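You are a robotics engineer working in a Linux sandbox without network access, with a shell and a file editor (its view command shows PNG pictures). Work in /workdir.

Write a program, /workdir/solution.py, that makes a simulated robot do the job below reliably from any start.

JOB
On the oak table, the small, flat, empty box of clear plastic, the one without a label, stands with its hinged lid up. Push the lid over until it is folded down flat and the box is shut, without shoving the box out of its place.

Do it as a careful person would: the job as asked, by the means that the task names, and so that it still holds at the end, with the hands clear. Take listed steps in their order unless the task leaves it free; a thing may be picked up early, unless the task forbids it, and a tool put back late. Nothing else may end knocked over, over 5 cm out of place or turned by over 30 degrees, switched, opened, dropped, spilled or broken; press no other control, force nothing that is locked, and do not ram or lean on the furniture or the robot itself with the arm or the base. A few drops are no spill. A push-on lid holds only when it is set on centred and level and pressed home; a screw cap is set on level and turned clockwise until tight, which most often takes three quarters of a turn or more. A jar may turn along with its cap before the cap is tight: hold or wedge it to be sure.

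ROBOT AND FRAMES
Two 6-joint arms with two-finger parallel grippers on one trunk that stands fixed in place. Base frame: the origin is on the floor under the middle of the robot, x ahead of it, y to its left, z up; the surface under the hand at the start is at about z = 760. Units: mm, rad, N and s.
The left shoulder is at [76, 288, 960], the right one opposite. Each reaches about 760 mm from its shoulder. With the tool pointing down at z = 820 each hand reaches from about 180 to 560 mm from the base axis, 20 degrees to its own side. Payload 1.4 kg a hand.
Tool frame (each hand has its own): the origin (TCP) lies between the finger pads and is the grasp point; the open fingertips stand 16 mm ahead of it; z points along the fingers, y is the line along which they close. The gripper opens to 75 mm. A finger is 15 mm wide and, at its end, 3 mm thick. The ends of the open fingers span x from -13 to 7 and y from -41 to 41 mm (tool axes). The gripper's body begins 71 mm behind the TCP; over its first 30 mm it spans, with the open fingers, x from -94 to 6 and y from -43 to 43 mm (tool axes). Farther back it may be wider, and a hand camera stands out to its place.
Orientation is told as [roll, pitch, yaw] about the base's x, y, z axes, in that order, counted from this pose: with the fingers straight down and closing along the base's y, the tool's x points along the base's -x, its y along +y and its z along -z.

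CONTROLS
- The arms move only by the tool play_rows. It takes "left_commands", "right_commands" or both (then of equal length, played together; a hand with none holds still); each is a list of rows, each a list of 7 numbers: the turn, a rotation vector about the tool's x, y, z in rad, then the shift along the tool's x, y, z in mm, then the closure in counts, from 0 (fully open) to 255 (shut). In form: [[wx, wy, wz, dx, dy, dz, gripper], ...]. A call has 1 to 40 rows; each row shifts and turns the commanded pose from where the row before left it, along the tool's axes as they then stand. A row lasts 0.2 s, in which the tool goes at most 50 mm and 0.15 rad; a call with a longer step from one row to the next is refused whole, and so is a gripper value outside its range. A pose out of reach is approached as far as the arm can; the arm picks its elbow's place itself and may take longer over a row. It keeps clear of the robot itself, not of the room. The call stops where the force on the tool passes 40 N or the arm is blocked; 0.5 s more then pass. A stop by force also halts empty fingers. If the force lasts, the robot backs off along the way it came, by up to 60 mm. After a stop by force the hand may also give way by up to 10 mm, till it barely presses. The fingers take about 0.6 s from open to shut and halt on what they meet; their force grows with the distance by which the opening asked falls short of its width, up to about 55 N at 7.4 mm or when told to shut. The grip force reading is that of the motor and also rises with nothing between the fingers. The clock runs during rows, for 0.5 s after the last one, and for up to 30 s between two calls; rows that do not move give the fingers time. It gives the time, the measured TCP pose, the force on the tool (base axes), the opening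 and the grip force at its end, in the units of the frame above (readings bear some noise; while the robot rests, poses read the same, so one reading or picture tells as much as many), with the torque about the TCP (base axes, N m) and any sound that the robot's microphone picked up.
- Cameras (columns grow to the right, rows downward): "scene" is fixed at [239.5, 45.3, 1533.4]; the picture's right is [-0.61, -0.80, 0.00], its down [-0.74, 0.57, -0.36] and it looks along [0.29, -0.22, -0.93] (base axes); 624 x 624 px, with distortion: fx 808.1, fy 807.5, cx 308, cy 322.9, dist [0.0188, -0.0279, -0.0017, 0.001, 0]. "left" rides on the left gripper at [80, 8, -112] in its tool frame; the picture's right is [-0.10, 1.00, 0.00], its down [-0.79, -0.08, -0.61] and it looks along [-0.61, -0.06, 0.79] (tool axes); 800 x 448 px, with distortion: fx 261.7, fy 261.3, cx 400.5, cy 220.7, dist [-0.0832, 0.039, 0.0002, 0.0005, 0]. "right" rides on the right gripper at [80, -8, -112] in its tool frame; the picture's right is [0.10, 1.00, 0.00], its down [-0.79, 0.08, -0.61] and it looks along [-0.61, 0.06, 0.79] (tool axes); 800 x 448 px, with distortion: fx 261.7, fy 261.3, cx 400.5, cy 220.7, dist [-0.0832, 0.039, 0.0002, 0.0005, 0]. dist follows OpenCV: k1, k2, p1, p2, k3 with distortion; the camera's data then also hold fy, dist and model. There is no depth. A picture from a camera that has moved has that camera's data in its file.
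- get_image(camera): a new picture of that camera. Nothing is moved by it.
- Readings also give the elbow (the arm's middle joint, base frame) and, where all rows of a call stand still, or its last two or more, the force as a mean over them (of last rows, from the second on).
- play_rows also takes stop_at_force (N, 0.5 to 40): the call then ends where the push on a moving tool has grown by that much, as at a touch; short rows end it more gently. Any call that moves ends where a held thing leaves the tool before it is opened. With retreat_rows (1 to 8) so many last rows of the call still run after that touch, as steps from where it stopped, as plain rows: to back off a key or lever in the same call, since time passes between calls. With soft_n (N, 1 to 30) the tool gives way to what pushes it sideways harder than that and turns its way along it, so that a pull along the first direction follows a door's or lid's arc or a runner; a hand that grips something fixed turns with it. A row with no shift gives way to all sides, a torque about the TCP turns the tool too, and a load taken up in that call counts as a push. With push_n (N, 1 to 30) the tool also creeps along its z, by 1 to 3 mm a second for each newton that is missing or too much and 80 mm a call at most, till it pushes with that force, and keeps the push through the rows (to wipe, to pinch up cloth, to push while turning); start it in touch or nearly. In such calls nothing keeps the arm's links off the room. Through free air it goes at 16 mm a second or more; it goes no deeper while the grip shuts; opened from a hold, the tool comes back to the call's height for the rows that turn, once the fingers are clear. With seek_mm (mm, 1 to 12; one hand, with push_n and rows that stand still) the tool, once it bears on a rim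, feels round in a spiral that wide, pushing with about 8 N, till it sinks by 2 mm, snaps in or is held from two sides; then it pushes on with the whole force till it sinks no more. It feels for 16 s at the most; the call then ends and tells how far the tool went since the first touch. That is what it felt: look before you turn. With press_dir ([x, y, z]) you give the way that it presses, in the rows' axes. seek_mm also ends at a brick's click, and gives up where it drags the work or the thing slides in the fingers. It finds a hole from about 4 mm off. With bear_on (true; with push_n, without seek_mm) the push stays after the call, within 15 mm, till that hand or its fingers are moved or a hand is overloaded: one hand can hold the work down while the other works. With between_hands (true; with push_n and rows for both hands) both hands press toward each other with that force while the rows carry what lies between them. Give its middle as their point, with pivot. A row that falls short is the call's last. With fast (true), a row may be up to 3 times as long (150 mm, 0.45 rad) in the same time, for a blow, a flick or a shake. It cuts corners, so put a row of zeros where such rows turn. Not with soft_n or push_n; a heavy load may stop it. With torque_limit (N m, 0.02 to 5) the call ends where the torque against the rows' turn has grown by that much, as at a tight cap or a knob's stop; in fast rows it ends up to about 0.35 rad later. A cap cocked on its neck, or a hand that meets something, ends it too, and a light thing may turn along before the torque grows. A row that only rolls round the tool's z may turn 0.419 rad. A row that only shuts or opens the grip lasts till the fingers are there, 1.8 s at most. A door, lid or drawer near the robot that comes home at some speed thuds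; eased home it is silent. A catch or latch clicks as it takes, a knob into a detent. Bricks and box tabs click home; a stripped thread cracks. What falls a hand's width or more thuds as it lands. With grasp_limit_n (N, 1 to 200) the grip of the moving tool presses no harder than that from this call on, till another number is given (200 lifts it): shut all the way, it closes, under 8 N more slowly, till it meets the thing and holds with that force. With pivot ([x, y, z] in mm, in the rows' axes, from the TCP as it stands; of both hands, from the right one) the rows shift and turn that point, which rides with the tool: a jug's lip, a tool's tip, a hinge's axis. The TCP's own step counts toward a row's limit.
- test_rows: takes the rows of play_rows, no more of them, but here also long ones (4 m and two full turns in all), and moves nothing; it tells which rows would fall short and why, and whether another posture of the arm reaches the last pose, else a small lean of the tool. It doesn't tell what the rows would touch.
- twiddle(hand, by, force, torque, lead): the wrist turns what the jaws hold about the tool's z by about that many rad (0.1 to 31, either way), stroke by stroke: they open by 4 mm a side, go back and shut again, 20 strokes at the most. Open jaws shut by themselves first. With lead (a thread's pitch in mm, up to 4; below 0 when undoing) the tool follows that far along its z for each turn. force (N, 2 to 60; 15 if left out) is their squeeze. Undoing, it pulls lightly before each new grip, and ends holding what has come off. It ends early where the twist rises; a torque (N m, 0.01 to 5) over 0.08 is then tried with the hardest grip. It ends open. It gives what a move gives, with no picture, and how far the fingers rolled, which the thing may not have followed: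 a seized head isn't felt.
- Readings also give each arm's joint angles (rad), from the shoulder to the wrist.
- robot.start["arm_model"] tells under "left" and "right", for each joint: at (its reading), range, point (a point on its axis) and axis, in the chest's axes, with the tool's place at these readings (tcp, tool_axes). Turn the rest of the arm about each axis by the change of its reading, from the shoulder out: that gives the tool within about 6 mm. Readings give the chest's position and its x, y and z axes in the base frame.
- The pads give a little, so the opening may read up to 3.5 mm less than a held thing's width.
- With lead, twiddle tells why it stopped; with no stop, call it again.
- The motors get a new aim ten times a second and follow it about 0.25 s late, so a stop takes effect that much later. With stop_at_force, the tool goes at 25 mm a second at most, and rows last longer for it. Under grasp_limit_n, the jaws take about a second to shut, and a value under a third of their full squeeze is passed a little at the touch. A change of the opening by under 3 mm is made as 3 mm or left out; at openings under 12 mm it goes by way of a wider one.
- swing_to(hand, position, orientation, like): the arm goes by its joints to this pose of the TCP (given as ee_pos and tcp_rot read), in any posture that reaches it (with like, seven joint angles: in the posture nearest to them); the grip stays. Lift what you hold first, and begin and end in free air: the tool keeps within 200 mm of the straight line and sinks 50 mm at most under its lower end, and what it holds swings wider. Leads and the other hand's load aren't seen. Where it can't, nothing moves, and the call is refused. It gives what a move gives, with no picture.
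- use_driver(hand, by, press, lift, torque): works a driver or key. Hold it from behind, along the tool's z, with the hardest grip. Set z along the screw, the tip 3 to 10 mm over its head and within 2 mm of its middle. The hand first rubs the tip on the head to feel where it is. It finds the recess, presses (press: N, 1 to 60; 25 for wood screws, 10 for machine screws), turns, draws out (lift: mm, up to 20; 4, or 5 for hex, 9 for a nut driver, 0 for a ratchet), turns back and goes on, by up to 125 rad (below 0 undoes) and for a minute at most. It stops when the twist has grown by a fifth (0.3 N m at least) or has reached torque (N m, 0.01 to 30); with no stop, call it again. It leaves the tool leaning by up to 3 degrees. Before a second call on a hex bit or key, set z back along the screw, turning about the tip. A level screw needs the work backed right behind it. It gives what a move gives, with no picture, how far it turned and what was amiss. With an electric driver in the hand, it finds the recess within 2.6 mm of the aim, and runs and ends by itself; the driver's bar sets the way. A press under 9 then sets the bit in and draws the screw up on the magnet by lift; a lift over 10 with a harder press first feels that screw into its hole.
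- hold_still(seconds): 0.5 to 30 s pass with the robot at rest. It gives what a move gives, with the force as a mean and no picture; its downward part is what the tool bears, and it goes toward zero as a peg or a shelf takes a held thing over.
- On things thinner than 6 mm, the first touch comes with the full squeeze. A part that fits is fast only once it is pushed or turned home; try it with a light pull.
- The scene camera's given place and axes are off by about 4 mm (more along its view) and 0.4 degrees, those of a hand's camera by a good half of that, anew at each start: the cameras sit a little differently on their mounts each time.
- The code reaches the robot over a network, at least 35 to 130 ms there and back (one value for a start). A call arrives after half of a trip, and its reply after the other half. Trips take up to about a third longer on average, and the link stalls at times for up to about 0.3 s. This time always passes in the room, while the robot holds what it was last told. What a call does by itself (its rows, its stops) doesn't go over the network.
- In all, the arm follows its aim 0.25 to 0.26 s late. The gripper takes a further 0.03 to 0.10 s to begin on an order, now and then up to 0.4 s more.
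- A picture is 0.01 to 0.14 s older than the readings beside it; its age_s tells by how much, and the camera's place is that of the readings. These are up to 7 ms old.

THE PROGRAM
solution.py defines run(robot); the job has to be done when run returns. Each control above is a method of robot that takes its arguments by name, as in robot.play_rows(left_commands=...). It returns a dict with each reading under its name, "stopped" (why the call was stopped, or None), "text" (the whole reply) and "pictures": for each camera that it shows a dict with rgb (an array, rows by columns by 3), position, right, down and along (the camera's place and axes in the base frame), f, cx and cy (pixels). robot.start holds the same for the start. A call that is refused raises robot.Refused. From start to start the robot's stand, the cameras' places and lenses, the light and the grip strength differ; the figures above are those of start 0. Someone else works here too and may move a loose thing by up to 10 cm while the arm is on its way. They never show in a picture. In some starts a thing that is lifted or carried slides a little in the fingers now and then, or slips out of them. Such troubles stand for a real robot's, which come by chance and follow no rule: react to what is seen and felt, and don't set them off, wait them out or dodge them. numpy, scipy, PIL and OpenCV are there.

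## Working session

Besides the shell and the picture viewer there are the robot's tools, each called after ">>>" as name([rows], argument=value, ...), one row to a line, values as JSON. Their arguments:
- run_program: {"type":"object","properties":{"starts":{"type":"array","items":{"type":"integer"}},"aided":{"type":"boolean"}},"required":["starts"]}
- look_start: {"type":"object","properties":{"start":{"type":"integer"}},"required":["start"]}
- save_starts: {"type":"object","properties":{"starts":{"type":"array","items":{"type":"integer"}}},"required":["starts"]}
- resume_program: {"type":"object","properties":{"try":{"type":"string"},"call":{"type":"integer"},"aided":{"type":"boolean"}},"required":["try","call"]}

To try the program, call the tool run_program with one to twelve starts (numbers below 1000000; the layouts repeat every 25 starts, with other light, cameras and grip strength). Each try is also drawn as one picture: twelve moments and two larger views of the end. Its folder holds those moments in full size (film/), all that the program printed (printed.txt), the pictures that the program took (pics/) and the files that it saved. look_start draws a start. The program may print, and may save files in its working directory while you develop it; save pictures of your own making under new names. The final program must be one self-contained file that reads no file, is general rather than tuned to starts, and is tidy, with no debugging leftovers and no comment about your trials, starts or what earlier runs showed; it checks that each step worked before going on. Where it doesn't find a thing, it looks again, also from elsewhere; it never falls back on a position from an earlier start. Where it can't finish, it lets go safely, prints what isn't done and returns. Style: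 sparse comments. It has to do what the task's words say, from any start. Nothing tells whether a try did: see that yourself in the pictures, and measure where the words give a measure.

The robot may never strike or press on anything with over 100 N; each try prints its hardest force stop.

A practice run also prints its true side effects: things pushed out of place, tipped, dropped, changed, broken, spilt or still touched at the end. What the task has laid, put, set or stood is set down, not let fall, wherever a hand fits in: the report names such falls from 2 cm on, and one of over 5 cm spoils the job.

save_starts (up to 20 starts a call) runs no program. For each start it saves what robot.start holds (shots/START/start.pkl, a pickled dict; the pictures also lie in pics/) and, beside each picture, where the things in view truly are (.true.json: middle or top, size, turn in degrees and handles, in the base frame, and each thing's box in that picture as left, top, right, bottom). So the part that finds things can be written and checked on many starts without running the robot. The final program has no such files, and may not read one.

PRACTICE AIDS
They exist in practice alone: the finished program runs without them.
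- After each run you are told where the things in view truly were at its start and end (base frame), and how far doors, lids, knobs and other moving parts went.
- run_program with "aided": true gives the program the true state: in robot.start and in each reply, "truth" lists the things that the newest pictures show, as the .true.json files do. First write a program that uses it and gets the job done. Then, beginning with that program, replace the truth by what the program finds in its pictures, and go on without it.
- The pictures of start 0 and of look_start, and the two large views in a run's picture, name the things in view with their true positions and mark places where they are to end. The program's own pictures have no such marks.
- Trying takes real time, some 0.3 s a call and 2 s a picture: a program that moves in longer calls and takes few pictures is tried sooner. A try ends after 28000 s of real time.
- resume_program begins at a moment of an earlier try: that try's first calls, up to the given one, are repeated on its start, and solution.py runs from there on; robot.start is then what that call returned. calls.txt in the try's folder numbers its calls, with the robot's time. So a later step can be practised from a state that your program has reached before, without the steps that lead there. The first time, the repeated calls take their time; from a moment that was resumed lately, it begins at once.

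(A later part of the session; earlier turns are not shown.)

>>> run_program(starts=[45,99,20,13,14,15,16,17,18,19,21,22])

```text
start 45: the program ran to its end; ended at 42 s after 32 calls; force stops 0; side effects: none; picture: runs/009_start45/film.png
truly, at the start (base frame, mm): flat parts box lid middle [575.0, -25.0, 789.0], turned to 90.0 degrees (shut 0.0, open 170.0); pliers middle [453.0, -249.0, 768.0], turned 94.0 degrees; insulating tape middle [445.0, -40.0, 769.0], turned 90.0 degrees; deep-dish wheel middle [586.0, -233.0, 765.0], turned 100.0 degrees; brown screw carton lid middle [575.0, -298.0, 773.0], turned 93.0 degrees; brown screw carton middle [575.0, -298.0, 768.0], turned 93.0 degrees; deep-dish wheel middle [605.0, -173.0, 765.0], turned -11.0 degrees; silver hex driver middle [574.0, -76.0, 763.0], turned 90.0 degrees; deep-dish wheel middle [617.0, -208.0, 765.0], turned -48.0 degrees; servo extension lead middle [559.0, 173.0, 761.0]; grey-spoked wheel middle [628.0, -147.0, 764.0], turned 63.0 degrees; deep-dish wheel middle [634.0, -237.0, 765.0], turned -122.0 degrees; corner zip bag middle [545.0, 235.0, 761.0], turned 90.0 degrees; small red plug middle [591.0, -44.0, 762.0], turned 105.0 degrees; grey-spoked wheel middle [649.0, -167.0, 764.0], turned 26.0 degrees; deep-dish wheel middle [655.0, -204.0, 765.0], turned -85.0 degrees
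truly, at the end (base frame, mm): flat parts box lid middle [593.0, -16.0, 773.0], turned to -0.0 degrees (shut 0.0, open 170.0); pliers middle [453.0, -249.0, 768.0], turned 94.0 degrees; parts tray middle [455.0, 370.0, 770.0], turned 88.0 degrees; hex driver middle [420.0, 540.0, 766.0], turned 94.0 degrees; corner zip bag middle [545.0, 235.0, 761.0], turned 90.0 degrees; 300 mAh pack plug middle [528.0, 406.0, 763.0], turned -168.0 degrees; 300 mAh battery pack middle [550.0, 372.0, 765.0], turned 84.0 degrees; insulating tape middle [445.0, -40.0, 769.0], turned 90.0 degrees; brown screw carton lid middle [575.0, -298.0, 773.0], turned 93.0 degrees; brown screw carton middle [575.0, -298.0, 768.0], turned 93.0 degrees; servo extension lead middle [559.0, 173.0, 761.0]; deep-dish wheel middle [586.0, -233.0, 765.0], turned 100.0 degrees; deep-dish wheel middle [605.0, -173.0, 765.0], turned -11.0 degrees; deep-dish wheel middle [617.0, -208.0, 765.0], turned -48.0 degrees; bare-ended red wire middle [598.0, 142.0, 762.0]; silver can motor middle [597.0, 130.0, 767.0], turned -10.0 degrees
truly, parts that move: flat parts box lid turns from 0 (shut) to 170 (open) degrees: 90 at the start, -0 to 90 on the way, -0 at the end; labelled parts box lid turns from 0 (shut) to 170 (open) degrees: -0 at the start, -0 to -0 on the way, -0 at the end
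The box is shut.

start 99: the program ran to its end; ended at 65 s after 53 calls; force stops 0; side effects: none; picture: runs/009_start99/film.png
truly, at the start (base frame, mm): flat parts box lid middle [575.0, -25.0, 789.0], turned to 90.0 degrees (shut 0.0, open 170.0); insulating tape middle [445.0, -40.0, 769.0], turned 90.0 degrees; pliers middle [453.0, -249.0, 768.0], turned 94.0 degrees; servo extension lead middle [559.0, 173.0, 761.0]; corner zip bag middle [545.0, 235.0, 761.0], turned 90.0 degrees; long silver screw middle [505.0, 296.0, 762.0], turned 90.0 degrees; black cap screw middle [471.0, 331.0, 766.0], turned 88.0 degrees; long silver screw middle [526.0, 290.0, 762.0], turned 90.0 degrees; black cap screw middle [485.0, 334.0, 766.0], turned 88.0 degrees; silver hex driver middle [574.0, -76.0, 763.0], turned 90.0 degrees; silver can motor middle [597.0, 130.0, 767.0], turned -10.0 degrees; deep-dish wheel middle [586.0, -233.0, 765.0], turned 100.0 degrees; bare-ended red wire middle [598.0, 142.0, 762.0]; deep-dish wheel middle [605.0, -173.0, 765.0], turned -11.0 degrees; parts tray middle [455.0, 370.0, 770.0], turned 88.0 degrees; purple speed controller middle [606.0, 84.0, 765.0], turned 62.0 degrees
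truly, at the end (base frame, mm): flat parts box lid middle [592.0, -17.0, 773.0], turned to -0.0 degrees (shut 0.0, open 170.0); pliers middle [453.0, -249.0, 768.0], turned 94.0 degrees; parts tray middle [455.0, 370.0, 770.0], turned 88.0 degrees; black cap screw middle [471.0, 331.0, 766.0], turned 88.0 degrees; black cap screw middle [485.0, 334.0, 766.0], turned 88.0 degrees; long silver screw middle [505.0, 296.0, 762.0], turned 90.0 degrees; black cap screw middle [474.0, 422.0, 766.0], turned 88.0 degrees; long silver screw middle [526.0, 290.0, 762.0], turned 90.0 degrees; hex driver middle [420.0, 540.0, 766.0], turned 94.0 degrees; corner zip bag middle [545.0, 235.0, 761.0], turned 90.0 degrees; 300 mAh pack plug middle [528.0, 406.0, 763.0], turned -168.0 degrees; 300 mAh battery pack middle [550.0, 372.0, 765.0], turned 84.0 degrees; insulating tape middle [445.0, -40.0, 769.0], turned 90.0 degrees; brown screw carton lid middle [575.0, -298.0, 773.0], turned 93.0 degrees; red battery lead middle [546.0, 401.0, 764.0]; black battery lead middle [548.0, 403.0, 764.0]
truly, parts that move: flat parts box lid turns from 0 (shut) to 170 (open) degrees: 90 at the start, -0 to 90 on the way, -0 at the end; labelled parts box lid turns from 0 (shut) to 170 (open) degrees: -0 at the start, -0 to -0 on the way, -0 at the end
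The box is shut.

start 20: the program ran to its end; ended at 48 s after 42 calls; force stops 0; side effects: none; picture: runs/009_start20/film.png
truly, at the start (base frame, mm): flat parts box lid middle [575.0, -24.0, 789.0], turned to 90.0 degrees (shut 0.0, open 170.0); insulating tape middle [445.0, -40.0, 769.0], turned 90.0 degrees; servo extension lead middle [559.0, 173.0, 761.0]; pliers middle [453.0, -248.0, 768.0], turned 94.0 degrees; corner zip bag middle [545.0, 235.0, 761.0], turned 90.0 degrees; silver can motor middle [597.0, 130.0, 767.0], turned -10.0 degrees; bare-ended red wire middle [598.0, 142.0, 762.0]; purple speed controller middle [606.0, 84.0, 765.0], turned 62.0 degrees; fan bag middle [593.0, 35.0, 762.0], turned 90.0 degrees; flat parts box middle [593.0, -16.0, 765.0], turned 114.0 degrees; servo socket middle [613.0, 155.0, 762.0], turned 30.0 degrees; parts tray middle [455.0, 370.0, 770.0], turned 88.0 degrees; black motor wire middle [620.0, 110.0, 762.0]; small cooling fan middle [616.0, 32.0, 762.0], turned 90.0 degrees; small red plug middle [591.0, -44.0, 762.0], turned 105.0 degrees; servo plug middle [623.0, 166.0, 762.0], turned -5.0 degrees
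truly, at the end (base frame, mm): flat parts box lid middle [594.0, -16.0, 773.0], turned to -0.0 degrees (shut 0.0, open 170.0); pliers middle [453.0, -248.0, 768.0], turned 94.0 degrees; parts tray middle [455.0, 370.0, 770.0], turned 88.0 degrees; hex driver middle [420.0, 540.0, 766.0], turned 94.0 degrees; corner zip bag middle [545.0, 235.0, 761.0], turned 90.0 degrees; 300 mAh pack plug middle [528.0, 406.0, 763.0], turned -168.0 degrees; 300 mAh battery pack middle [550.0, 372.0, 765.0], turned 84.0 degrees; insulating tape middle [445.0, -40.0, 769.0], turned 90.0 degrees; brown screw carton lid middle [575.0, -298.0, 773.0], turned 93.0 degrees; brown screw carton middle [575.0, -298.0, 768.0], turned 93.0 degrees; servo extension lead middle [559.0, 173.0, 761.0]; deep-dish wheel middle [586.0, -233.0, 765.0], turned 100.0 degrees; deep-dish wheel middle [605.0, -173.0, 765.0], turned -11.0 degrees; deep-dish wheel middle [618.0, -208.0, 765.0], turned -48.0 degrees; bare-ended red wire middle [598.0, 142.0, 762.0]; silver can motor middle [597.0, 130.0, 767.0], turned -10.0 degrees
truly, parts that move: flat parts box lid turns from 0 (shut) to 170 (open) degrees: 90 at the start, -0 to 90 on the way, -0 at the end; labelled parts box lid turns from 0 (shut) to 170 (open) degrees: -0 at the start, -0 to -0 on the way, -0 at the end
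The box is shut.

start 13: the program ran to its end; ended at 171 s after 104 calls; force stops 0; side effects: none; picture: runs/009_start13/film.png
truly, at the start (base frame, mm): flat parts box lid middle [575.0, 25.0, 789.0], turned to 90.0 degrees (shut 0.0, open 170.0); insulating tape middle [445.0, 10.0, 769.0], turned 90.0 degrees; pliers middle [453.0, -199.0, 768.0], turned 94.0 degrees; servo extension lead middle [559.0, 223.0, 761.0]; silver hex driver middle [574.0, -26.0, 763.0], turned 90.0 degrees; corner zip bag middle [545.0, 285.0, 761.0], turned 90.0 degrees; deep-dish wheel middle [586.0, -183.0, 765.0], turned 100.0 degrees; silver can motor middle [597.0, 180.0, 767.0], turned -10.0 degrees; long silver screw middle [505.0, 346.0, 762.0], turned 90.0 degrees; purple speed controller middle [606.0, 134.0, 765.0], turned 62.0 degrees; deep-dish wheel middle [605.0, -123.0, 765.0], turned -11.0 degrees; brown screw carton lid middle [575.0, -248.0, 773.0], turned 93.0 degrees; bare-ended red wire middle [598.0, 192.0, 762.0]; black cap screw middle [471.0, 381.0, 766.0], turned 88.0 degrees; fan bag middle [593.0, 85.0, 762.0], turned 90.0 degrees; flat parts box middle [593.0, 34.0, 765.0], turned 114.0 degrees
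truly, at the end (base frame, mm): flat parts box lid middle [594.0, 33.0, 773.0], turned to -0.0 degrees (shut 0.0, open 170.0); pliers middle [453.0, -199.0, 768.0], turned 94.0 degrees; black cap screw middle [471.0, 381.0, 766.0], turned 88.0 degrees; parts tray middle [455.0, 420.0, 770.0], turned 88.0 degrees; black cap screw middle [485.0, 384.0, 766.0], turned 88.0 degrees; long silver screw middle [505.0, 346.0, 762.0], turned 90.0 degrees; long silver screw middle [526.0, 340.0, 762.0], turned 90.0 degrees; corner zip bag middle [545.0, 285.0, 761.0], turned 90.0 degrees; brown screw carton lid middle [575.0, -248.0, 773.0], turned 93.0 degrees; brown screw carton middle [575.0, -248.0, 768.0], turned 93.0 degrees; servo extension lead middle [559.0, 223.0, 761.0]; 300 mAh battery pack middle [550.0, 422.0, 765.0], turned 84.0 degrees; 300 mAh pack plug middle [528.0, 456.0, 763.0], turned -168.0 degrees; deep-dish wheel middle [586.0, -183.0, 765.0], turned 100.0 degrees; insulating tape middle [445.0, 10.0, 769.0], turned 90.0 degrees; hex driver middle [420.0, 590.0, 766.0], turned 94.0 degrees
truly, parts that move: flat parts box lid turns from 0 (shut) to 170 (open) degrees: 90 at the start, -0 to 90 on the way, -0 at the end; labelled parts box lid turns from 0 (shut) to 170 (open) degrees: -0 at the start, -0 to -0 on the way, -0 at the end
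Backing off: the box began to slide.
Backing off: the box is no longer where it was seen.
Backing off: the box is no longer where it was seen.
Backing off: the box is no longer where it was seen.
The box is shut.

start 14: the program ran to its end; ended at 40 s after 32 calls; force stops 0; side effects: none; picture: runs/009_start14/film.png
truly, at the start (base frame, mm): flat parts box lid middle [575.0, -25.0, 789.0], turned to 90.0 degrees (shut 0.0, open 170.0); pliers middle [453.0, -249.0, 768.0], turned 94.0 degrees; insulating tape middle [445.0, -40.0, 769.0], turned 90.0 degrees; brown screw carton lid middle [575.0, -298.0, 773.0], turned 93.0 degrees; deep-dish wheel middle [586.0, -233.0, 765.0], turned 100.0 degrees; brown screw carton middle [575.0, -298.0, 768.0], turned 93.0 degrees; deep-dish wheel middle [605.0, -173.0, 765.0], turned -11.0 degrees; silver hex driver middle [574.0, -76.0, 763.0], turned 90.0 degrees; deep-dish wheel middle [617.0, -208.0, 765.0], turned -48.0 degrees; deep-dish wheel middle [634.0, -237.0, 765.0], turned -122.0 degrees; grey-spoked wheel middle [628.0, -147.0, 764.0], turned 63.0 degrees; small red plug middle [591.0, -44.0, 762.0], turned 105.0 degrees; grey-spoked wheel middle [649.0, -167.0, 764.0], turned 26.0 degrees; deep-dish wheel middle [655.0, -204.0, 765.0], turned -85.0 degrees; flat parts box middle [593.0, -16.0, 765.0], turned 114.0 degrees; loose sensor plug middle [666.0, -167.0, 762.0], turned 130.0 degrees
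truly, at the end (base frame, mm): flat parts box lid middle [593.0, -16.0, 773.0], turned to -0.0 degrees (shut 0.0, open 170.0); pliers middle [453.0, -249.0, 768.0], turned 94.0 degrees; parts tray middle [455.0, 370.0, 770.0], turned 88.0 degrees; hex driver middle [420.0, 540.0, 766.0], turned 94.0 degrees; corner zip bag middle [545.0, 235.0, 761.0], turned 90.0 degrees; 300 mAh battery pack middle [550.0, 372.0, 765.0], turned 84.0 degrees; insulating tape middle [445.0, -40.0, 769.0], turned 90.0 degrees; brown screw carton lid middle [575.0, -298.0, 773.0], turned 93.0 degrees; brown screw carton middle [575.0, -298.0, 768.0], turned 93.0 degrees; servo extension lead middle [559.0, 173.0, 761.0]; deep-dish wheel middle [586.0, -233.0, 765.0], turned 100.0 degrees; deep-dish wheel middle [605.0, -173.0, 765.0], turned -11.0 degrees; deep-dish wheel middle [617.0, -208.0, 765.0], turned -48.0 degrees; bare-ended red wire middle [598.0, 142.0, 762.0]; silver can motor middle [597.0, 130.0, 767.0], turned -10.0 degrees; deep-dish wheel middle [634.0, -237.0, 765.0], turned -122.0 degrees
truly, parts that move: flat parts box lid turns from 0 (shut) to 170 (open) degrees: 90 at the start, -0 to 90 on the way, -0 at the end; labelled parts box lid turns from 0 (shut) to 170 (open) degrees: -0 at the start, -0 to -0 on the way, -0 at the end
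The box is shut.

start 15: the program ran to its end; ended at 40 s after 34 calls; force stops 0; side effects: none; picture: runs/009_start15/film.png
truly, at the start (base frame, mm): flat parts box lid middle [575.0, 25.0, 789.0], turned to 90.0 degrees (shut 0.0, open 170.0); insulating tape middle [445.0, 10.0, 769.0], turned 90.0 degrees; pliers middle [453.0, -199.0, 768.0], turned 94.0 degrees; servo extension lead middle [559.0, 223.0, 761.0]; corner zip bag middle [545.0, 285.0, 761.0], turned 90.0 degrees; silver can motor middle [597.0, 180.0, 767.0], turned -10.0 degrees; parts tray middle [455.0, 420.0, 770.0], turned 88.0 degrees; bare-ended red wire middle [598.0, 192.0, 762.0]; purple speed controller middle [606.0, 134.0, 765.0], turned 62.0 degrees; servo socket middle [613.0, 204.0, 762.0], turned 30.0 degrees; black motor wire middle [620.0, 160.0, 762.0]; servo plug middle [623.0, 216.0, 762.0], turned -5.0 degrees; fan bag middle [593.0, 85.0, 762.0], turned 90.0 degrees; gold bullet plug middle [632.0, 185.0, 761.0], turned 118.0 degrees; silver hex driver middle [574.0, -26.0, 763.0], turned 90.0 degrees; black controller lead middle [635.0, 155.0, 761.0]
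truly, at the end (base frame, mm): flat parts box lid middle [593.0, 33.0, 773.0], turned to -0.0 degrees (shut 0.0, open 170.0); black cap screw middle [428.0, 369.0, 766.0], turned 88.0 degrees; pliers middle [453.0, -199.0, 768.0], turned 94.0 degrees; black cap screw middle [465.0, 367.0, 766.0], turned 88.0 degrees; black cap screw middle [471.0, 381.0, 766.0], turned 88.0 degrees; black cap screw middle [480.0, 369.0, 766.0], turned 88.0 degrees; parts tray middle [455.0, 420.0, 770.0], turned 88.0 degrees; black cap screw middle [485.0, 384.0, 766.0], turned 88.0 degrees; long silver screw middle [505.0, 346.0, 762.0], turned 90.0 degrees; long silver screw middle [526.0, 340.0, 762.0], turned 90.0 degrees; corner zip bag middle [545.0, 285.0, 761.0], turned 90.0 degrees; servo extension lead middle [559.0, 223.0, 761.0]; brown screw carton lid middle [575.0, -248.0, 773.0], turned 93.0 degrees; brown screw carton middle [575.0, -248.0, 768.0], turned 93.0 degrees; 300 mAh battery pack middle [550.0, 422.0, 765.0], turned 84.0 degrees; 300 mAh pack plug middle [528.0, 456.0, 763.0], turned -168.0 degrees
truly, parts that move: flat parts box lid turns from 0 (shut) to 170 (open) degrees: 90 at the start, -0 to 90 on the way, -0 at the end; labelled parts box lid turns from 0 (shut) to 170 (open) degrees: -0 at the start, -0 to -0 on the way, -0 at the end
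The box is shut.

start 16: the program ran to its end; ended at 64 s after 47 calls; force stops 0; side effects: none; picture: runs/009_start16/film.png
truly, at the start (base frame, mm): flat parts box lid middle [575.0, -25.0, 789.0], turned to 90.0 degrees (shut 0.0, open 170.0); pliers middle [453.0, -249.0, 768.0], turned 94.0 degrees; insulating tape middle [445.0, -40.0, 769.0], turned 90.0 degrees; deep-dish wheel middle [586.0, -233.0, 765.0], turned 100.0 degrees; silver hex driver middle [574.0, -76.0, 763.0], turned 90.0 degrees; deep-dish wheel middle [605.0, -173.0, 765.0], turned -11.0 degrees; brown screw carton lid middle [575.0, -298.0, 773.0], turned 93.0 degrees; brown screw carton middle [575.0, -298.0, 768.0], turned 93.0 degrees; deep-dish wheel middle [617.0, -208.0, 765.0], turned -48.0 degrees; small red plug middle [591.0, -44.0, 762.0], turned 105.0 degrees; grey-spoked wheel middle [628.0, -147.0, 764.0], turned 63.0 degrees; flat parts box middle [593.0, -16.0, 765.0], turned 114.0 degrees; deep-dish wheel middle [634.0, -237.0, 765.0], turned -122.0 degrees; grey-spoked wheel middle [649.0, -167.0, 764.0], turned 26.0 degrees; deep-dish wheel middle [655.0, -204.0, 765.0], turned -85.0 degrees; tiny beige plug middle [658.0, -182.0, 761.0], turned -160.0 degrees
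truly, at the end (base frame, mm): flat parts box lid middle [593.0, -17.0, 773.0], turned to -0.0 degrees (shut 0.0, open 170.0); pliers middle [453.0, -249.0, 768.0], turned 94.0 degrees; parts tray middle [455.0, 370.0, 770.0], turned 88.0 degrees; black cap screw middle [471.0, 331.0, 766.0], turned 88.0 degrees; black cap screw middle [485.0, 334.0, 766.0], turned 88.0 degrees; long silver screw middle [505.0, 296.0, 762.0], turned 90.0 degrees; long silver screw middle [526.0, 290.0, 762.0], turned 90.0 degrees; hex driver middle [420.0, 540.0, 766.0], turned 94.0 degrees; corner zip bag middle [545.0, 235.0, 761.0], turned 90.0 degrees; 300 mAh pack plug middle [528.0, 406.0, 763.0], turned -168.0 degrees; insulating tape middle [445.0, -40.0, 769.0], turned 90.0 degrees; brown screw carton lid middle [575.0, -298.0, 773.0], turned 93.0 degrees; 300 mAh battery pack middle [550.0, 372.0, 765.0], turned 84.0 degrees; brown screw carton middle [575.0, -298.0, 768.0], turned 93.0 degrees; red battery lead middle [546.0, 401.0, 764.0]; black battery lead middle [548.0, 403.0, 764.0]
truly, parts that move: flat parts box lid turns from 0 (shut) to 170 (open) degrees: 90 at the start, -0 to 90 on the way, -0 at the end; labelled parts box lid turns from 0 (shut) to 170 (open) degrees: -0 at the start, -0 to -0 on the way, -0 at the end
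Backing off: the box is no longer where it was seen.
The box is shut.

start 17: the program ran to its end; ended at 40 s after 30 calls; force stops 0; side effects: none; picture: runs/009_start17/film.png
truly, at the start (base frame, mm): flat parts box lid middle [575.0, 25.0, 789.0], turned to 90.0 degrees (shut 0.0, open 170.0); pliers middle [453.0, -199.0, 768.0], turned 94.0 degrees; insulating tape middle [445.0, 10.0, 769.0], turned 90.0 degrees; deep-dish wheel middle [586.0, -183.0, 765.0], turned 100.0 degrees; brown screw carton lid middle [575.0, -248.0, 773.0], turned 93.0 degrees; silver hex driver middle [574.0, -26.0, 763.0], turned 90.0 degrees; brown screw carton middle [575.0, -248.0, 768.0], turned 93.0 degrees; deep-dish wheel middle [605.0, -123.0, 765.0], turned -11.0 degrees; deep-dish wheel middle [617.0, -158.0, 765.0], turned -48.0 degrees; small red plug middle [591.0, 6.0, 762.0], turned 105.0 degrees; servo extension lead middle [559.0, 223.0, 761.0]; grey-spoked wheel middle [628.0, -97.0, 764.0], turned 63.0 degrees; corner zip bag middle [545.0, 285.0, 761.0], turned 90.0 degrees; flat parts box middle [593.0, 34.0, 765.0], turned 114.0 degrees; deep-dish wheel middle [634.0, -187.0, 765.0], turned -122.0 degrees; parts tray middle [455.0, 420.0, 770.0], turned 88.0 degrees
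truly, at the end (base frame, mm): flat parts box lid middle [594.0, 33.0, 773.0], turned to -0.0 degrees (shut 0.0, open 170.0); pliers middle [453.0, -199.0, 768.0], turned 94.0 degrees; parts tray middle [455.0, 420.0, 770.0], turned 88.0 degrees; long silver screw middle [505.0, 346.0, 762.0], turned 90.0 degrees; long silver screw middle [526.0, 340.0, 762.0], turned 90.0 degrees; corner zip bag middle [545.0, 285.0, 761.0], turned 90.0 degrees; brown screw carton lid middle [575.0, -248.0, 773.0], turned 93.0 degrees; brown screw carton middle [575.0, -248.0, 768.0], turned 93.0 degrees; servo extension lead middle [559.0, 223.0, 761.0]; 300 mAh battery pack middle [550.0, 422.0, 765.0], turned 84.0 degrees; 300 mAh pack plug middle [528.0, 456.0, 763.0], turned -168.0 degrees; deep-dish wheel middle [586.0, -183.0, 765.0], turned 100.0 degrees; insulating tape middle [445.0, 10.0, 769.0], turned 90.0 degrees; hex driver middle [420.0, 590.0, 766.0], turned 94.0 degrees; red battery lead middle [546.0, 451.0, 764.0]; black battery lead middle [548.0, 453.0, 764.0]
truly, parts that move: flat parts box lid turns from 0 (shut) to 170 (open) degrees: 90 at the start, -0 to 90 on the way, -0 at the end; labelled parts box lid turns from 0 (shut) to 170 (open) degrees: -0 at the start, -0 to -0 on the way, -0 at the end
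The box is shut.

start 18: the program ran to its end; ended at 42 s after 34 calls; force stops 0; side effects: none; picture: runs/009_start18/film.png
truly, at the start (base frame, mm): flat parts box lid middle [575.0, -24.0, 789.0], turned to 90.0 degrees (shut 0.0, open 170.0); insulating tape middle [445.0, -40.0, 769.0], turned 90.0 degrees; pliers middle [453.0, -248.0, 768.0], turned 94.0 degrees; black cap screw middle [428.0, 319.0, 766.0], turned 88.0 degrees; servo extension lead middle [559.0, 173.0, 761.0]; black cap screw middle [465.0, 318.0, 766.0], turned 88.0 degrees; corner zip bag middle [545.0, 235.0, 761.0], turned 90.0 degrees; black cap screw middle [480.0, 319.0, 766.0], turned 88.0 degrees; long silver screw middle [505.0, 296.0, 762.0], turned 90.0 degrees; silver can motor middle [597.0, 130.0, 767.0], turned -10.0 degrees; black cap screw middle [471.0, 332.0, 766.0], turned 88.0 degrees; bare-ended red wire middle [598.0, 142.0, 762.0]; purple speed controller middle [606.0, 84.0, 765.0], turned 62.0 degrees; silver hex driver middle [574.0, -76.0, 763.0], turned 90.0 degrees; long silver screw middle [526.0, 290.0, 762.0], turned 90.0 degrees; black cap screw middle [485.0, 334.0, 766.0], turned 88.0 degrees
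truly, at the end (base frame, mm): flat parts box lid middle [593.0, -17.0, 773.0], turned to -0.0 degrees (shut 0.0, open 170.0); black cap screw middle [428.0, 319.0, 766.0], turned 88.0 degrees; pliers middle [453.0, -248.0, 768.0], turned 94.0 degrees; black cap screw middle [465.0, 318.0, 766.0], turned 88.0 degrees; parts tray middle [455.0, 370.0, 770.0], turned 88.0 degrees; black cap screw middle [471.0, 332.0, 766.0], turned 88.0 degrees; black cap screw middle [480.0, 319.0, 766.0], turned 88.0 degrees; black cap screw middle [485.0, 334.0, 766.0], turned 88.0 degrees; long silver screw middle [505.0, 296.0, 762.0], turned 90.0 degrees; long silver screw middle [526.0, 290.0, 762.0], turned 90.0 degrees; hex driver middle [420.0, 540.0, 766.0], turned 94.0 degrees; corner zip bag middle [545.0, 235.0, 761.0], turned 90.0 degrees; 300 mAh pack plug middle [528.0, 406.0, 763.0], turned -168.0 degrees; 300 mAh battery pack middle [550.0, 372.0, 765.0], turned 84.0 degrees; insulating tape middle [445.0, -40.0, 769.0], turned 90.0 degrees; brown screw carton lid middle [575.0, -298.0, 773.0], turned 93.0 degrees
truly, parts that move: flat parts box lid turns from 0 (shut) to 170 (open) degrees: 90 at the start, -0 to 90 on the way, -0 at the end; labelled parts box lid turns from 0 (shut) to 170 (open) degrees: -0 at the start, -0 to -0 on the way, -0 at the end
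The box is shut.

start 19: the program ran to its end; ended at 47 s after 38 calls; force stops 0; side effects: none; picture: runs/009_start19/film.png
truly, at the start (base frame, mm): flat parts box lid middle [575.0, 25.0, 789.0], turned to 90.0 degrees (shut 0.0, open 170.0); pliers middle [453.0, -199.0, 768.0], turned 94.0 degrees; insulating tape middle [445.0, 10.0, 769.0], turned 90.0 degrees; servo extension lead middle [559.0, 223.0, 761.0]; corner zip bag middle [545.0, 285.0, 761.0], turned 90.0 degrees; parts tray middle [455.0, 420.0, 770.0], turned 88.0 degrees; silver can motor middle [597.0, 180.0, 767.0], turned -10.0 degrees; bare-ended red wire middle [598.0, 192.0, 762.0]; servo socket middle [613.0, 204.0, 762.0], turned 30.0 degrees; purple speed controller middle [606.0, 134.0, 765.0], turned 62.0 degrees; black motor wire middle [620.0, 160.0, 762.0]; fan bag middle [593.0, 85.0, 762.0], turned 90.0 degrees; gold bullet plug middle [632.0, 185.0, 761.0], turned 118.0 degrees; 300 mAh battery pack middle [550.0, 422.0, 765.0], turned 84.0 degrees; silver hex driver middle [574.0, -26.0, 763.0], turned 90.0 degrees; deep-dish wheel middle [586.0, -183.0, 765.0], turned 100.0 degrees
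truly, at the end (base frame, mm): flat parts box lid middle [591.0, 32.0, 773.0], turned to -0.0 degrees (shut 0.0, open 170.0); pliers middle [453.0, -199.0, 768.0], turned 94.0 degrees; parts tray middle [455.0, 420.0, 770.0], turned 88.0 degrees; corner zip bag middle [545.0, 285.0, 761.0], turned 90.0 degrees; brown screw carton lid middle [575.0, -248.0, 773.0], turned 93.0 degrees; servo extension lead middle [559.0, 223.0, 761.0]; brown screw carton middle [575.0, -248.0, 768.0], turned 93.0 degrees; 300 mAh battery pack middle [550.0, 422.0, 765.0], turned 84.0 degrees; 300 mAh pack plug middle [528.0, 456.0, 763.0], turned -168.0 degrees; insulating tape middle [445.0, 10.0, 769.0], turned 90.0 degrees; deep-dish wheel middle [586.0, -183.0, 765.0], turned 100.0 degrees; hex driver middle [420.0, 590.0, 766.0], turned 94.0 degrees; silver can motor middle [597.0, 180.0, 767.0], turned -10.0 degrees; bare-ended red wire middle [598.0, 192.0, 762.0]; grey parts carton lid middle [610.0, -406.0, 787.0], turned -178.0 degrees; servo socket middle [613.0, 204.0, 762.0], turned 30.0 degrees
truly, parts that move: flat parts box lid turns from 0 (shut) to 170 (open) degrees: 90 at the start, -0 to 90 on the way, -0 at the end; labelled parts box lid turns from 0 (shut) to 170 (open) degrees: -0 at the start, -0 to -0 on the way, -0 at the end
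The box is shut.

start 21: the program ran to its end; ended at 36 s after 28 calls; force stops 0; side effects: none; picture: runs/009_start21/film.png
truly, at the start (base frame, mm): flat parts box lid middle [575.0, 25.0, 789.0], turned to 90.0 degrees (shut 0.0, open 170.0); pliers middle [453.0, -199.0, 768.0], turned 94.0 degrees; insulating tape middle [445.0, 10.0, 769.0], turned 90.0 degrees; servo extension lead middle [559.0, 223.0, 761.0]; corner zip bag middle [545.0, 285.0, 761.0], turned 90.0 degrees; long silver screw middle [526.0, 340.0, 762.0], turned 90.0 degrees; parts tray middle [455.0, 420.0, 770.0], turned 88.0 degrees; silver can motor middle [597.0, 180.0, 767.0], turned -10.0 degrees; bare-ended red wire middle [598.0, 192.0, 762.0]; servo socket middle [613.0, 204.0, 762.0], turned 30.0 degrees; purple speed controller middle [606.0, 134.0, 765.0], turned 62.0 degrees; servo plug middle [623.0, 216.0, 762.0], turned -5.0 degrees; black motor wire middle [620.0, 160.0, 762.0]; fan bag middle [593.0, 85.0, 762.0], turned 90.0 degrees; gold bullet plug middle [632.0, 185.0, 761.0], turned 118.0 degrees; deep-dish wheel middle [586.0, -183.0, 765.0], turned 100.0 degrees
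truly, at the end (base frame, mm): flat parts box lid middle [594.0, 33.0, 773.0], turned to -0.0 degrees (shut 0.0, open 170.0); pliers middle [453.0, -199.0, 768.0], turned 94.0 degrees; black cap screw middle [471.0, 381.0, 766.0], turned 88.0 degrees; parts tray middle [455.0, 420.0, 770.0], turned 88.0 degrees; black cap screw middle [485.0, 384.0, 766.0], turned 88.0 degrees; long silver screw middle [505.0, 346.0, 762.0], turned 90.0 degrees; long silver screw middle [526.0, 340.0, 762.0], turned 90.0 degrees; corner zip bag middle [545.0, 285.0, 761.0], turned 90.0 degrees; black cap screw middle [474.0, 472.0, 766.0], turned 88.0 degrees; brown screw carton lid middle [575.0, -248.0, 773.0], turned 93.0 degrees; brown screw carton middle [575.0, -248.0, 768.0], turned 93.0 degrees; servo extension lead middle [559.0, 223.0, 761.0]; 300 mAh battery pack middle [550.0, 422.0, 765.0], turned 84.0 degrees; 300 mAh pack plug middle [528.0, 456.0, 763.0], turned -168.0 degrees; deep-dish wheel middle [586.0, -183.0, 765.0], turned 100.0 degrees; insulating tape middle [445.0, 10.0, 769.0], turned 90.0 degrees
truly, parts that move: flat parts box lid turns from 0 (shut) to 170 (open) degrees: 90 at the start, -0 to 90 on the way, -0 at the end; labelled parts box lid turns from 0 (shut) to 170 (open) degrees: -0 at the start, -0 to -0 on the way, -0 at the end
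The box is shut.

start 22: the program ran to its end; ended at 42 s after 38 calls; force stops 0; side effects: none; picture: runs/009_start22/film.png
truly, at the start (base frame, mm): flat parts box lid middle [575.0, -25.0, 789.0], turned to 90.0 degrees (shut 0.0, open 170.0); insulating tape middle [445.0, -40.0, 769.0], turned 90.0 degrees; pliers middle [453.0, -249.0, 768.0], turned 94.0 degrees; servo extension lead middle [559.0, 173.0, 761.0]; silver hex driver middle [574.0, -76.0, 763.0], turned 90.0 degrees; corner zip bag middle [545.0, 235.0, 761.0], turned 90.0 degrees; deep-dish wheel middle [586.0, -233.0, 765.0], turned 100.0 degrees; parts tray middle [455.0, 370.0, 770.0], turned 88.0 degrees; brown screw carton lid middle [575.0, -298.0, 773.0], turned 93.0 degrees; deep-dish wheel middle [605.0, -173.0, 765.0], turned -11.0 degrees; brown screw carton middle [575.0, -298.0, 768.0], turned 93.0 degrees; small red plug middle [591.0, -44.0, 762.0], turned 105.0 degrees; silver can motor middle [597.0, 130.0, 767.0], turned -10.0 degrees; bare-ended red wire middle [598.0, 142.0, 762.0]; deep-dish wheel middle [617.0, -208.0, 765.0], turned -48.0 degrees; flat parts box middle [593.0, -16.0, 765.0], turned 114.0 degrees
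truly, at the end (base frame, mm): flat parts box lid middle [593.0, -17.0, 773.0], turned to -0.0 degrees (shut 0.0, open 170.0); pliers middle [453.0, -249.0, 768.0], turned 94.0 degrees; black cap screw middle [465.0, 317.0, 766.0], turned 88.0 degrees; parts tray middle [455.0, 370.0, 770.0], turned 88.0 degrees; black cap screw middle [471.0, 331.0, 766.0], turned 88.0 degrees; black cap screw middle [480.0, 319.0, 766.0], turned 88.0 degrees; black cap screw middle [485.0, 334.0, 766.0], turned 88.0 degrees; long silver screw middle [505.0, 296.0, 762.0], turned 90.0 degrees; black cap screw middle [474.0, 422.0, 766.0], turned 88.0 degrees; long silver screw middle [526.0, 290.0, 762.0], turned 90.0 degrees; hex driver middle [420.0, 540.0, 766.0], turned 94.0 degrees; corner zip bag middle [545.0, 235.0, 761.0], turned 90.0 degrees; 300 mAh pack plug middle [528.0, 406.0, 763.0], turned -168.0 degrees; insulating tape middle [445.0, -40.0, 769.0], turned 90.0 degrees; 300 mAh battery pack middle [550.0, 372.0, 765.0], turned 84.0 degrees; brown screw carton lid middle [575.0, -298.0, 773.0], turned 93.0 degrees
truly, parts that move: flat parts box lid turns from 0 (shut) to 170 (open) degrees: 90 at the start, -0 to 90 on the way, -0 at the end; labelled parts box lid turns from 0 (shut) to 170 (open) degrees: -0 at the start, -0 to -0 on the way, -0 at the end
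The box is shut.
```

```bash
cd /workdir && for s in 13 16; do echo == $s; cut -c1-150 runs/009_start$s/trace.txt; done; ls runs/009_start13/pics | head -8; cat mont.py
```

```text
== 13
search_scene [589.7  27.2 760. ] [23.3  0.   0. ] o0.64 lid 89.0 t0.16
search_near [589.4  18.6 747.7] [21.8  6.2  1.2] o0.57 lid 89.0 t0.21 right t=9.7 tip [-35.6  11.9 104.9] lag [-2.1 -3.   2.5] lean 25 q4 1.14
track [592.2  17.4 741.5] [21.8  6.7 -1.5] o0.29 lid None t0.07 right t=13.7 tip [-24.9   4.2  67.8] lag [-0.1  3.   7.3] lean 25 q4 1.16
track [592.9  18.2 741.7] [21.4  7.  -2.4] o0.28 lid None t0.06 right t=15.2 tip [-24.6  -2.8  59.5] lag [1.4 2.4 9.3] lean 25 q4 1.17
track [596.4  19.6 739.5] [23.5  6.9 -1. ] o0.27 lid None t0.08 right t=17.2 tip [-26.9   1.3  30. ] lag [2.5 1.5 9. ] lean 25 q4 1.23
track [599.3  18.9 739.3] [22.4  6.3 -1.3] o0.28 lid None t0.06 right t=19.3 tip [-21.    1.2  23.3] lag [0.1 1.1 5.3] lean 25 q4 1.18
track [600.4  19.  740.2] [21.2  5.9 -0.7] o0.30 lid None t0.07 right t=21.5 tip [-9.3  0.8 24.4] lag [0.2 1.9 5.5] lean 25 q4 1.07
track [602.6  19.6 740.8] [23.3  6.  -0.8] o0.29 lid None t0.05 right t=23.7 tip [-0.2  0.9 25.5] lag [0.3 2.1 6.8] lean 25 q4 0.96
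track [604.4  20.2 743.1] [24.3  6.4 -0.3] o0.30 lid None t0.05 right t=26.0 tip [10.4 -0.4 19.6] lag [0.7 1.1 5.9] lean 25 q4 0.82
search_scene [587.   32.9 760. ] [296.1   0.    0. ] o0.30 lid 78.5 t0.12
search_near [605.2  28.3 765.1] [25.5 -2.1  0.1] o0.50 lid 39.0 t0.20 left t=38.2 tip [ 7.9 56.  94.5] lag [0.  2.9 3.4] lean 25 q4 0.98
search_near [590.9  19.5 747.8] [24.4  6.   1. ] o0.56 lid 37.5 t0.21 right t=47.8 tip [-25.6   9.4 110.9] lag [-2.3 -1.8  3.9] lean 30 q4 1.20
search_near [589.6  21.2 744.8] [24.8  5.6 -0.5] o0.52 lid 46.5 t0.18 right t=61.8 tip [-69.2 -31.1 120.7] lag [-3.2 -2.3  3. ] lean 29 q4 1.41
search_near [591.7  20.  749.9] [25.3  5.8  1.4] o0.57 lid 37.0 t0.21 right t=65.5 tip [-26.5   4.   95.6] lag [-0.5 -2.4  5.4] lean 25 q4 1.09
track [595.8  19.4 749.2] [25.1  6.3  0.7] o0.58 lid 38.0 t0.16 right t=69.6 tip [-27.1   3.1  61.5] lag [ 0.5 -0.6  9.1] lean 25 q4 1.16
track [599.3  19.6 749. ] [25.   6.2  0.4] o0.61 lid 38.5 t0.24 right t=71.8 tip [-27.    2.4  28.6] lag [ 0.3  0.8 10. ] lean 25 q4 1.21
track [601.5  18.7 749.9] [24.8  6.3  0.4] o0.61 lid 38.5 t0.24 right t=73.9 tip [-19.6   2.7  21.9] lag [-1.6  1.5  6.2] lean 25 q4 1.15
track [601.7  19.1 751.3] [25.   6.2  0.3] o0.63 lid 38.5 t0.20 right t=76.1 tip [-9.  -1.1 22.9] lag [-1.1  1.   5.5] lean 25 q4 1.04
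track [602.3  19.7 752.4] [24.9  5.9  0.3] o0.64 lid 39.5 t0.21 right t=78.2 tip [ 1.3 -1.3 25. ] lag [-0.9  0.1  6.6] lean 25 q4 0.92
track [604.   21.2 754. ] [24.7  5.9  0.4] o0.65 lid 38.5 t0.22 right t=80.3 tip [11.  -1.3 20.9] lag [ 0.3 -0.   6.2] lean 25 q4 0.77
track [603.3  21.8 755.7] [25.7  5.9  0.5] o0.26 lid None t0.03 right t=82.5 tip [22.1 -1.5 17.8] lag [2.2 0.1 9.4] lean 25 q4 0.61
search_scene [587.8  33.4 760. ] [296.8   0.    0. ] o0.36 lid 77.0 t0.10
search_near [604.9  28.3 765. ] [25.9 -1.9  0.6] o0.49 lid 33.5 t0.18 left t=97.5 tip [ 5.9 57.6 94.6] lag [-3.1  1.9  3.9] lean 25 q4 0.99
search_near [592.8  19.8 747. ] [24.7  6.3  0.4] o0.55 lid 33.5 t0.17 right t=107.5 tip [-31.2   7.8  93.1] lag [ -6.1  -2.7 -13.8] lean 30 q4 1.26
search_scene [587.8  33.5 760. ] [296.9   0.    0. ] o0.36 lid 77.0 t0.10
search_near [605.3  28.1 764.3] [25.9 -2.2  0.9] o0.50 lid 34.5 t0.19 left t=122.4 tip [ 9.2 56.1 96.5] lag [0.3 1.3 5.1] lean 25 q4 0.97
search_near [592.8  19.7 747.8] [25.1  6.5  0.2] o0.55 lid 32.5 t0.17 right t=132.1 tip [-32.3   6.5  91.9] lag [ -5.9  -3.9 -12.9] lean 30 q4 1.26
track [598.2  22.6 743.4] [25.8  6.3  4.1] o0.26 lid 44.0 t0.16 right t=135.7 tip [-21.8   8.6  69.5] lag [-1.2  1.4 -6.8] lean 30 q4 1.26
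track [598.9  18.8 747. ] [25.6  6.2  0.7] o0.57 lid 36.0 t0.22 right t=137.3 tip [-23.5  -1.9  53.6] lag [-0.   0.6 -6.4] lean 30 q4 1.30
track [600.8  19.9 747.1] [24.5  6.3 -0. ] o0.58 lid 33.0 t0.21 right t=139.3 tip [-26.4  -3.7  26.6] lag [ 0.8 -1.4 -7.4] lean 30 q4 1.35
track [600.4  22.  748.1] [25.   6.2  0. ] o0.60 lid 34.0 t0.23 right t=141.4 tip [-17.8  -3.2  22.6] lag [  0.6  -2.8 -10.9] lean 30 q4 1.29
track [600.1  21.8 749.1] [25.3  6.4 -0.1] o0.61 lid 34.5 t0.25 right t=143.5 tip [-10.    0.1  23.9] lag [ -0.4  -3.4 -10.7] lean 30 q4 1.23
track [601.   21.6 750.6] [25.5  6.4 -0.3] o0.62 lid 35.5 t0.22 right t=145.6 tip [ 2.7  1.5 24. ] lag [  0.3  -1.8 -10.3] lean 30 q4 1.11
track [601.8  21.7 751.4] [25.   6.3 -0.3] o0.65 lid 35.0 t0.20 right t=147.6 tip [10.3  2.  22.7] lag [-1.4 -0.7 -9.5] lean 30 q4 1.03
track [603.8  20.8 752.6] [25.3  6.4 -0. ] o0.66 lid 34.0 t0.21 right t=149.8 tip [18.6  2.  15. ] lag [-1.5 -0.3 -9. ] lean 30 q4 0.94
track [605.4  20.3 753. ] [25.7  5.7  0.3] o0.62 lid 21.5 t0.23 right t=151.5 tip [22.3  2.   8.7] lag [-1.9  0.5 -9.7] lean 30 q4 0.90
track [605.2  20.6 752.9] [26.6  5.7  0.4] o0.65 lid 15.5 t0.19 right t=152.8 tip [22.   1.9  6.5] lag [-2.1  0.9 -9.9] lean 30 q4 0.90
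track [605.1  20.4 753.1] [25.7  5.9  0.5] o0.65 lid 13.0 t0.20 right t=154.2 tip [22.2  1.7  5.2] lag [-1.4  0.8 -9. ] lean 30 q4 0.90
track [604.8  20.1 752.8] [26.2  5.7  0.3] o0.64 lid 12.0 t0.20 right t=155.6 tip [23.3  1.7  6. ] lag [-0.4  1.3 -6.6] lean 30 q4 0.90
track [605.1  20.2 752.8] [25.7  5.8  0.3] o0.65 lid 10.0 t0.15 right t=156.9 tip [22.5  1.7  4.3] lag [-0.5  1.3 -6.3] lean 30 q4 0.91
track [605.   20.1 752.6] [25.9  5.8  0.2] o0.65 lid 3.5 t0.17 right t=158.3 tip [23.3  1.7  3.6] lag [ 0.4  1.7 -5.3] lean 30 q4 0.91
   >> heard: click
track [604.4  20.4 753.3] [26.   6.   0.3] o0.64 lid -0.5 t0.21 right t=159.7 tip [23.1  0.8  1.3] lag [ 0.3  1.5 -4.9] lean 30 q4 0.93
track [601.8  20.1 755.2] [25.   6.2  0.6] o0.66 lid -0.5 t0.23 right t=164.5 tip [18.1 -0.6 27.8] lag [ -3.8  -0.2 -30.2] lean 30 q4 0.86
== 16
search_scene [593.6 -13.4 760. ] [23.5  0.   0. ] o0.73 lid 89.5 t0.15
search_near [592.5  -8.8 767.6] [23.4 -0.7  7. ] o0.54 lid 86.5 t0.20 right t=9.7 tip [-17.    4.8  94.5] lag [ 3.  -0.6  4.6] lean 25 q4 1.22
track [591.4 -11.2 768.4] [22.6  0.4  6.9] o0.57 lid 87.5 t0.21 right t=13.4 tip [-22.7   3.8  60.9] lag [2.5 1.1 9.7] lean 25 q4 1.33
search_scene [593.6 -13.4 760. ] [23.3  0.   0. ] o0.74 lid 89.5 t0.16
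search_near [591.1  -8.6 769.6] [22.   2.4  5.9] o0.54 lid 91.0 t0.20 right t=27.1 tip [-25.4   5.   90.6] lag [-0.8 -0.3  5.1] lean 25 q4 1.22
track [591.7 -12.  768.7] [22.2  1.2  6.6] o0.55 lid 89.5 t0.20 right t=30.7 tip [-20.3   5.   63.6] lag [0.6 0.9 9.3] lean 25 q4 1.29
track [592.4 -14.3 769.6] [22.   1.2  6.1] o0.58 lid 89.5 t0.21 right t=32.3 tip [-23.9   3.3  54.2] lag [0.6 3.1 7.1] lean 25 q4 1.32
track [592.7 -16.5 769.3] [22.3  1.3  6.3] o0.58 lid 90.0 t0.22 right t=34.3 tip [-24.5   2.   29. ] lag [0.4 2.3 8. ] lean 25 q4 1.37
track [592.9 -16.9 769.8] [22.4  1.2  6.3] o0.60 lid 90.0 t0.22 right t=36.2 tip [-19.2  -1.3  23.6] lag [-1.1  0.2  4.9] lean 25 q4 1.34
track [592.4 -15.6 769.4] [22.3  0.9  6.2] o0.60 lid 89.5 t0.21 right t=38.4 tip [-7.  -1.7 25.1] lag [0.7 0.9 4.4] lean 25 q4 1.25
track [592.6 -14.1 769.3] [23.2  1.1  6.1] o0.58 lid 79.5 t0.23 right t=40.3 tip [ 1.  -1.2 25.9] lag [0.7 0.5 5. ] lean 25 q4 1.18
track [592.7 -13.7 768.8] [23.3  1.   6.2] o0.57 lid 55.5 t0.21 right t=42.5 tip [12.3 -1.  24.2] lag [ 1.4 -0.1  5.5] lean 25 q4 1.07
track [592.5 -14.1 768.8] [24.1  0.8  6.2] o0.57 lid 33.0 t0.23 right t=44.8 tip [20.4 -0.2 16. ] lag [ 1.6 -0.4  5.5] lean 25 q4 1.01
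track [593.3 -14.8 768.2] [24.2  0.7  5.8] o0.58 lid 21.5 t0.26 right t=46.5 tip [22.3  0.7 11.1] lag [ 1.4 -0.7  6.1] lean 25 q4 0.99
track [593.1 -15.  768.1] [24.8  0.7  6. ] o0.56 lid 16.5 t0.22 right t=47.8 tip [21.8  1.2  8.9] lag [ 1.1 -0.3  5.9] lean 25 q4 0.99
track [592.7 -14.9 768.4] [24.1  0.3  6.2] o0.56 lid 15.0 t0.19 right t=49.2 tip [23.3  1.   8.4] lag [2.4 0.4 7.7] lean 25 q4 0.99
track [592.9 -15.4 768.2] [24.1  0.3  6.3] o0.57 lid 10.5 t0.17 right t=50.5 tip [23.3  0.9  7.3] lag [3.  0.2 8.4] lean 25 q4 0.99
track [592.5 -15.6 768.2] [24.2 -0.1  6.4] o0.56 lid 3.0 t0.24 right t=51.8 tip [23.   0.9  5.1] lag [2.7 0.3 8.2] lean 25 q4 1.00
   >> heard: click
track [592.9 -15.6 768.3] [24.4  0.3  6.1] o0.58 lid 0.5 t0.26 right t=53.2 tip [22.   1.   3.4] lag [2.6 0.5 8.6] lean 25 q4 1.01
track [593.4 -14.8 769.9] [23.5  0.7  6.2] o0.63 lid -0.5 t0.23 right t=57.4 tip [13.9  1.1 27.7] lag [-0.2  2.  -9.3] lean 25 q4 1.00
000_left.json
000_left.png
000_right.json
000_right.png
000_scene.json
000_scene.png
003_scene.json
003_scene.png
import sys,glob,cv2,numpy as np
fs=sorted(glob.glob(sys.argv[1]+'/pics/*_'+(sys.argv[2] if len(sys.argv)>2 else 'right')+'.png'))[1:]
out=[]
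for f in fs:
    c=cv2.resize(cv2.imread(f)[90:250,330:520],None,fx=2.5,fy=2.5,interpolation=cv2.INTER_CUBIC)[::-1,::-1].copy()
    cv2.putText(c,f.split('/')[-1],(5,20),0,0.7,(0,255,0),2); out.append(c)
while len(out)%4: out.append(out[0]*0)
cv2.imwrite('m1.png',np.vstack([np.hstack(out[k:k+4]) for k in range(0,len(out),4)]))
```

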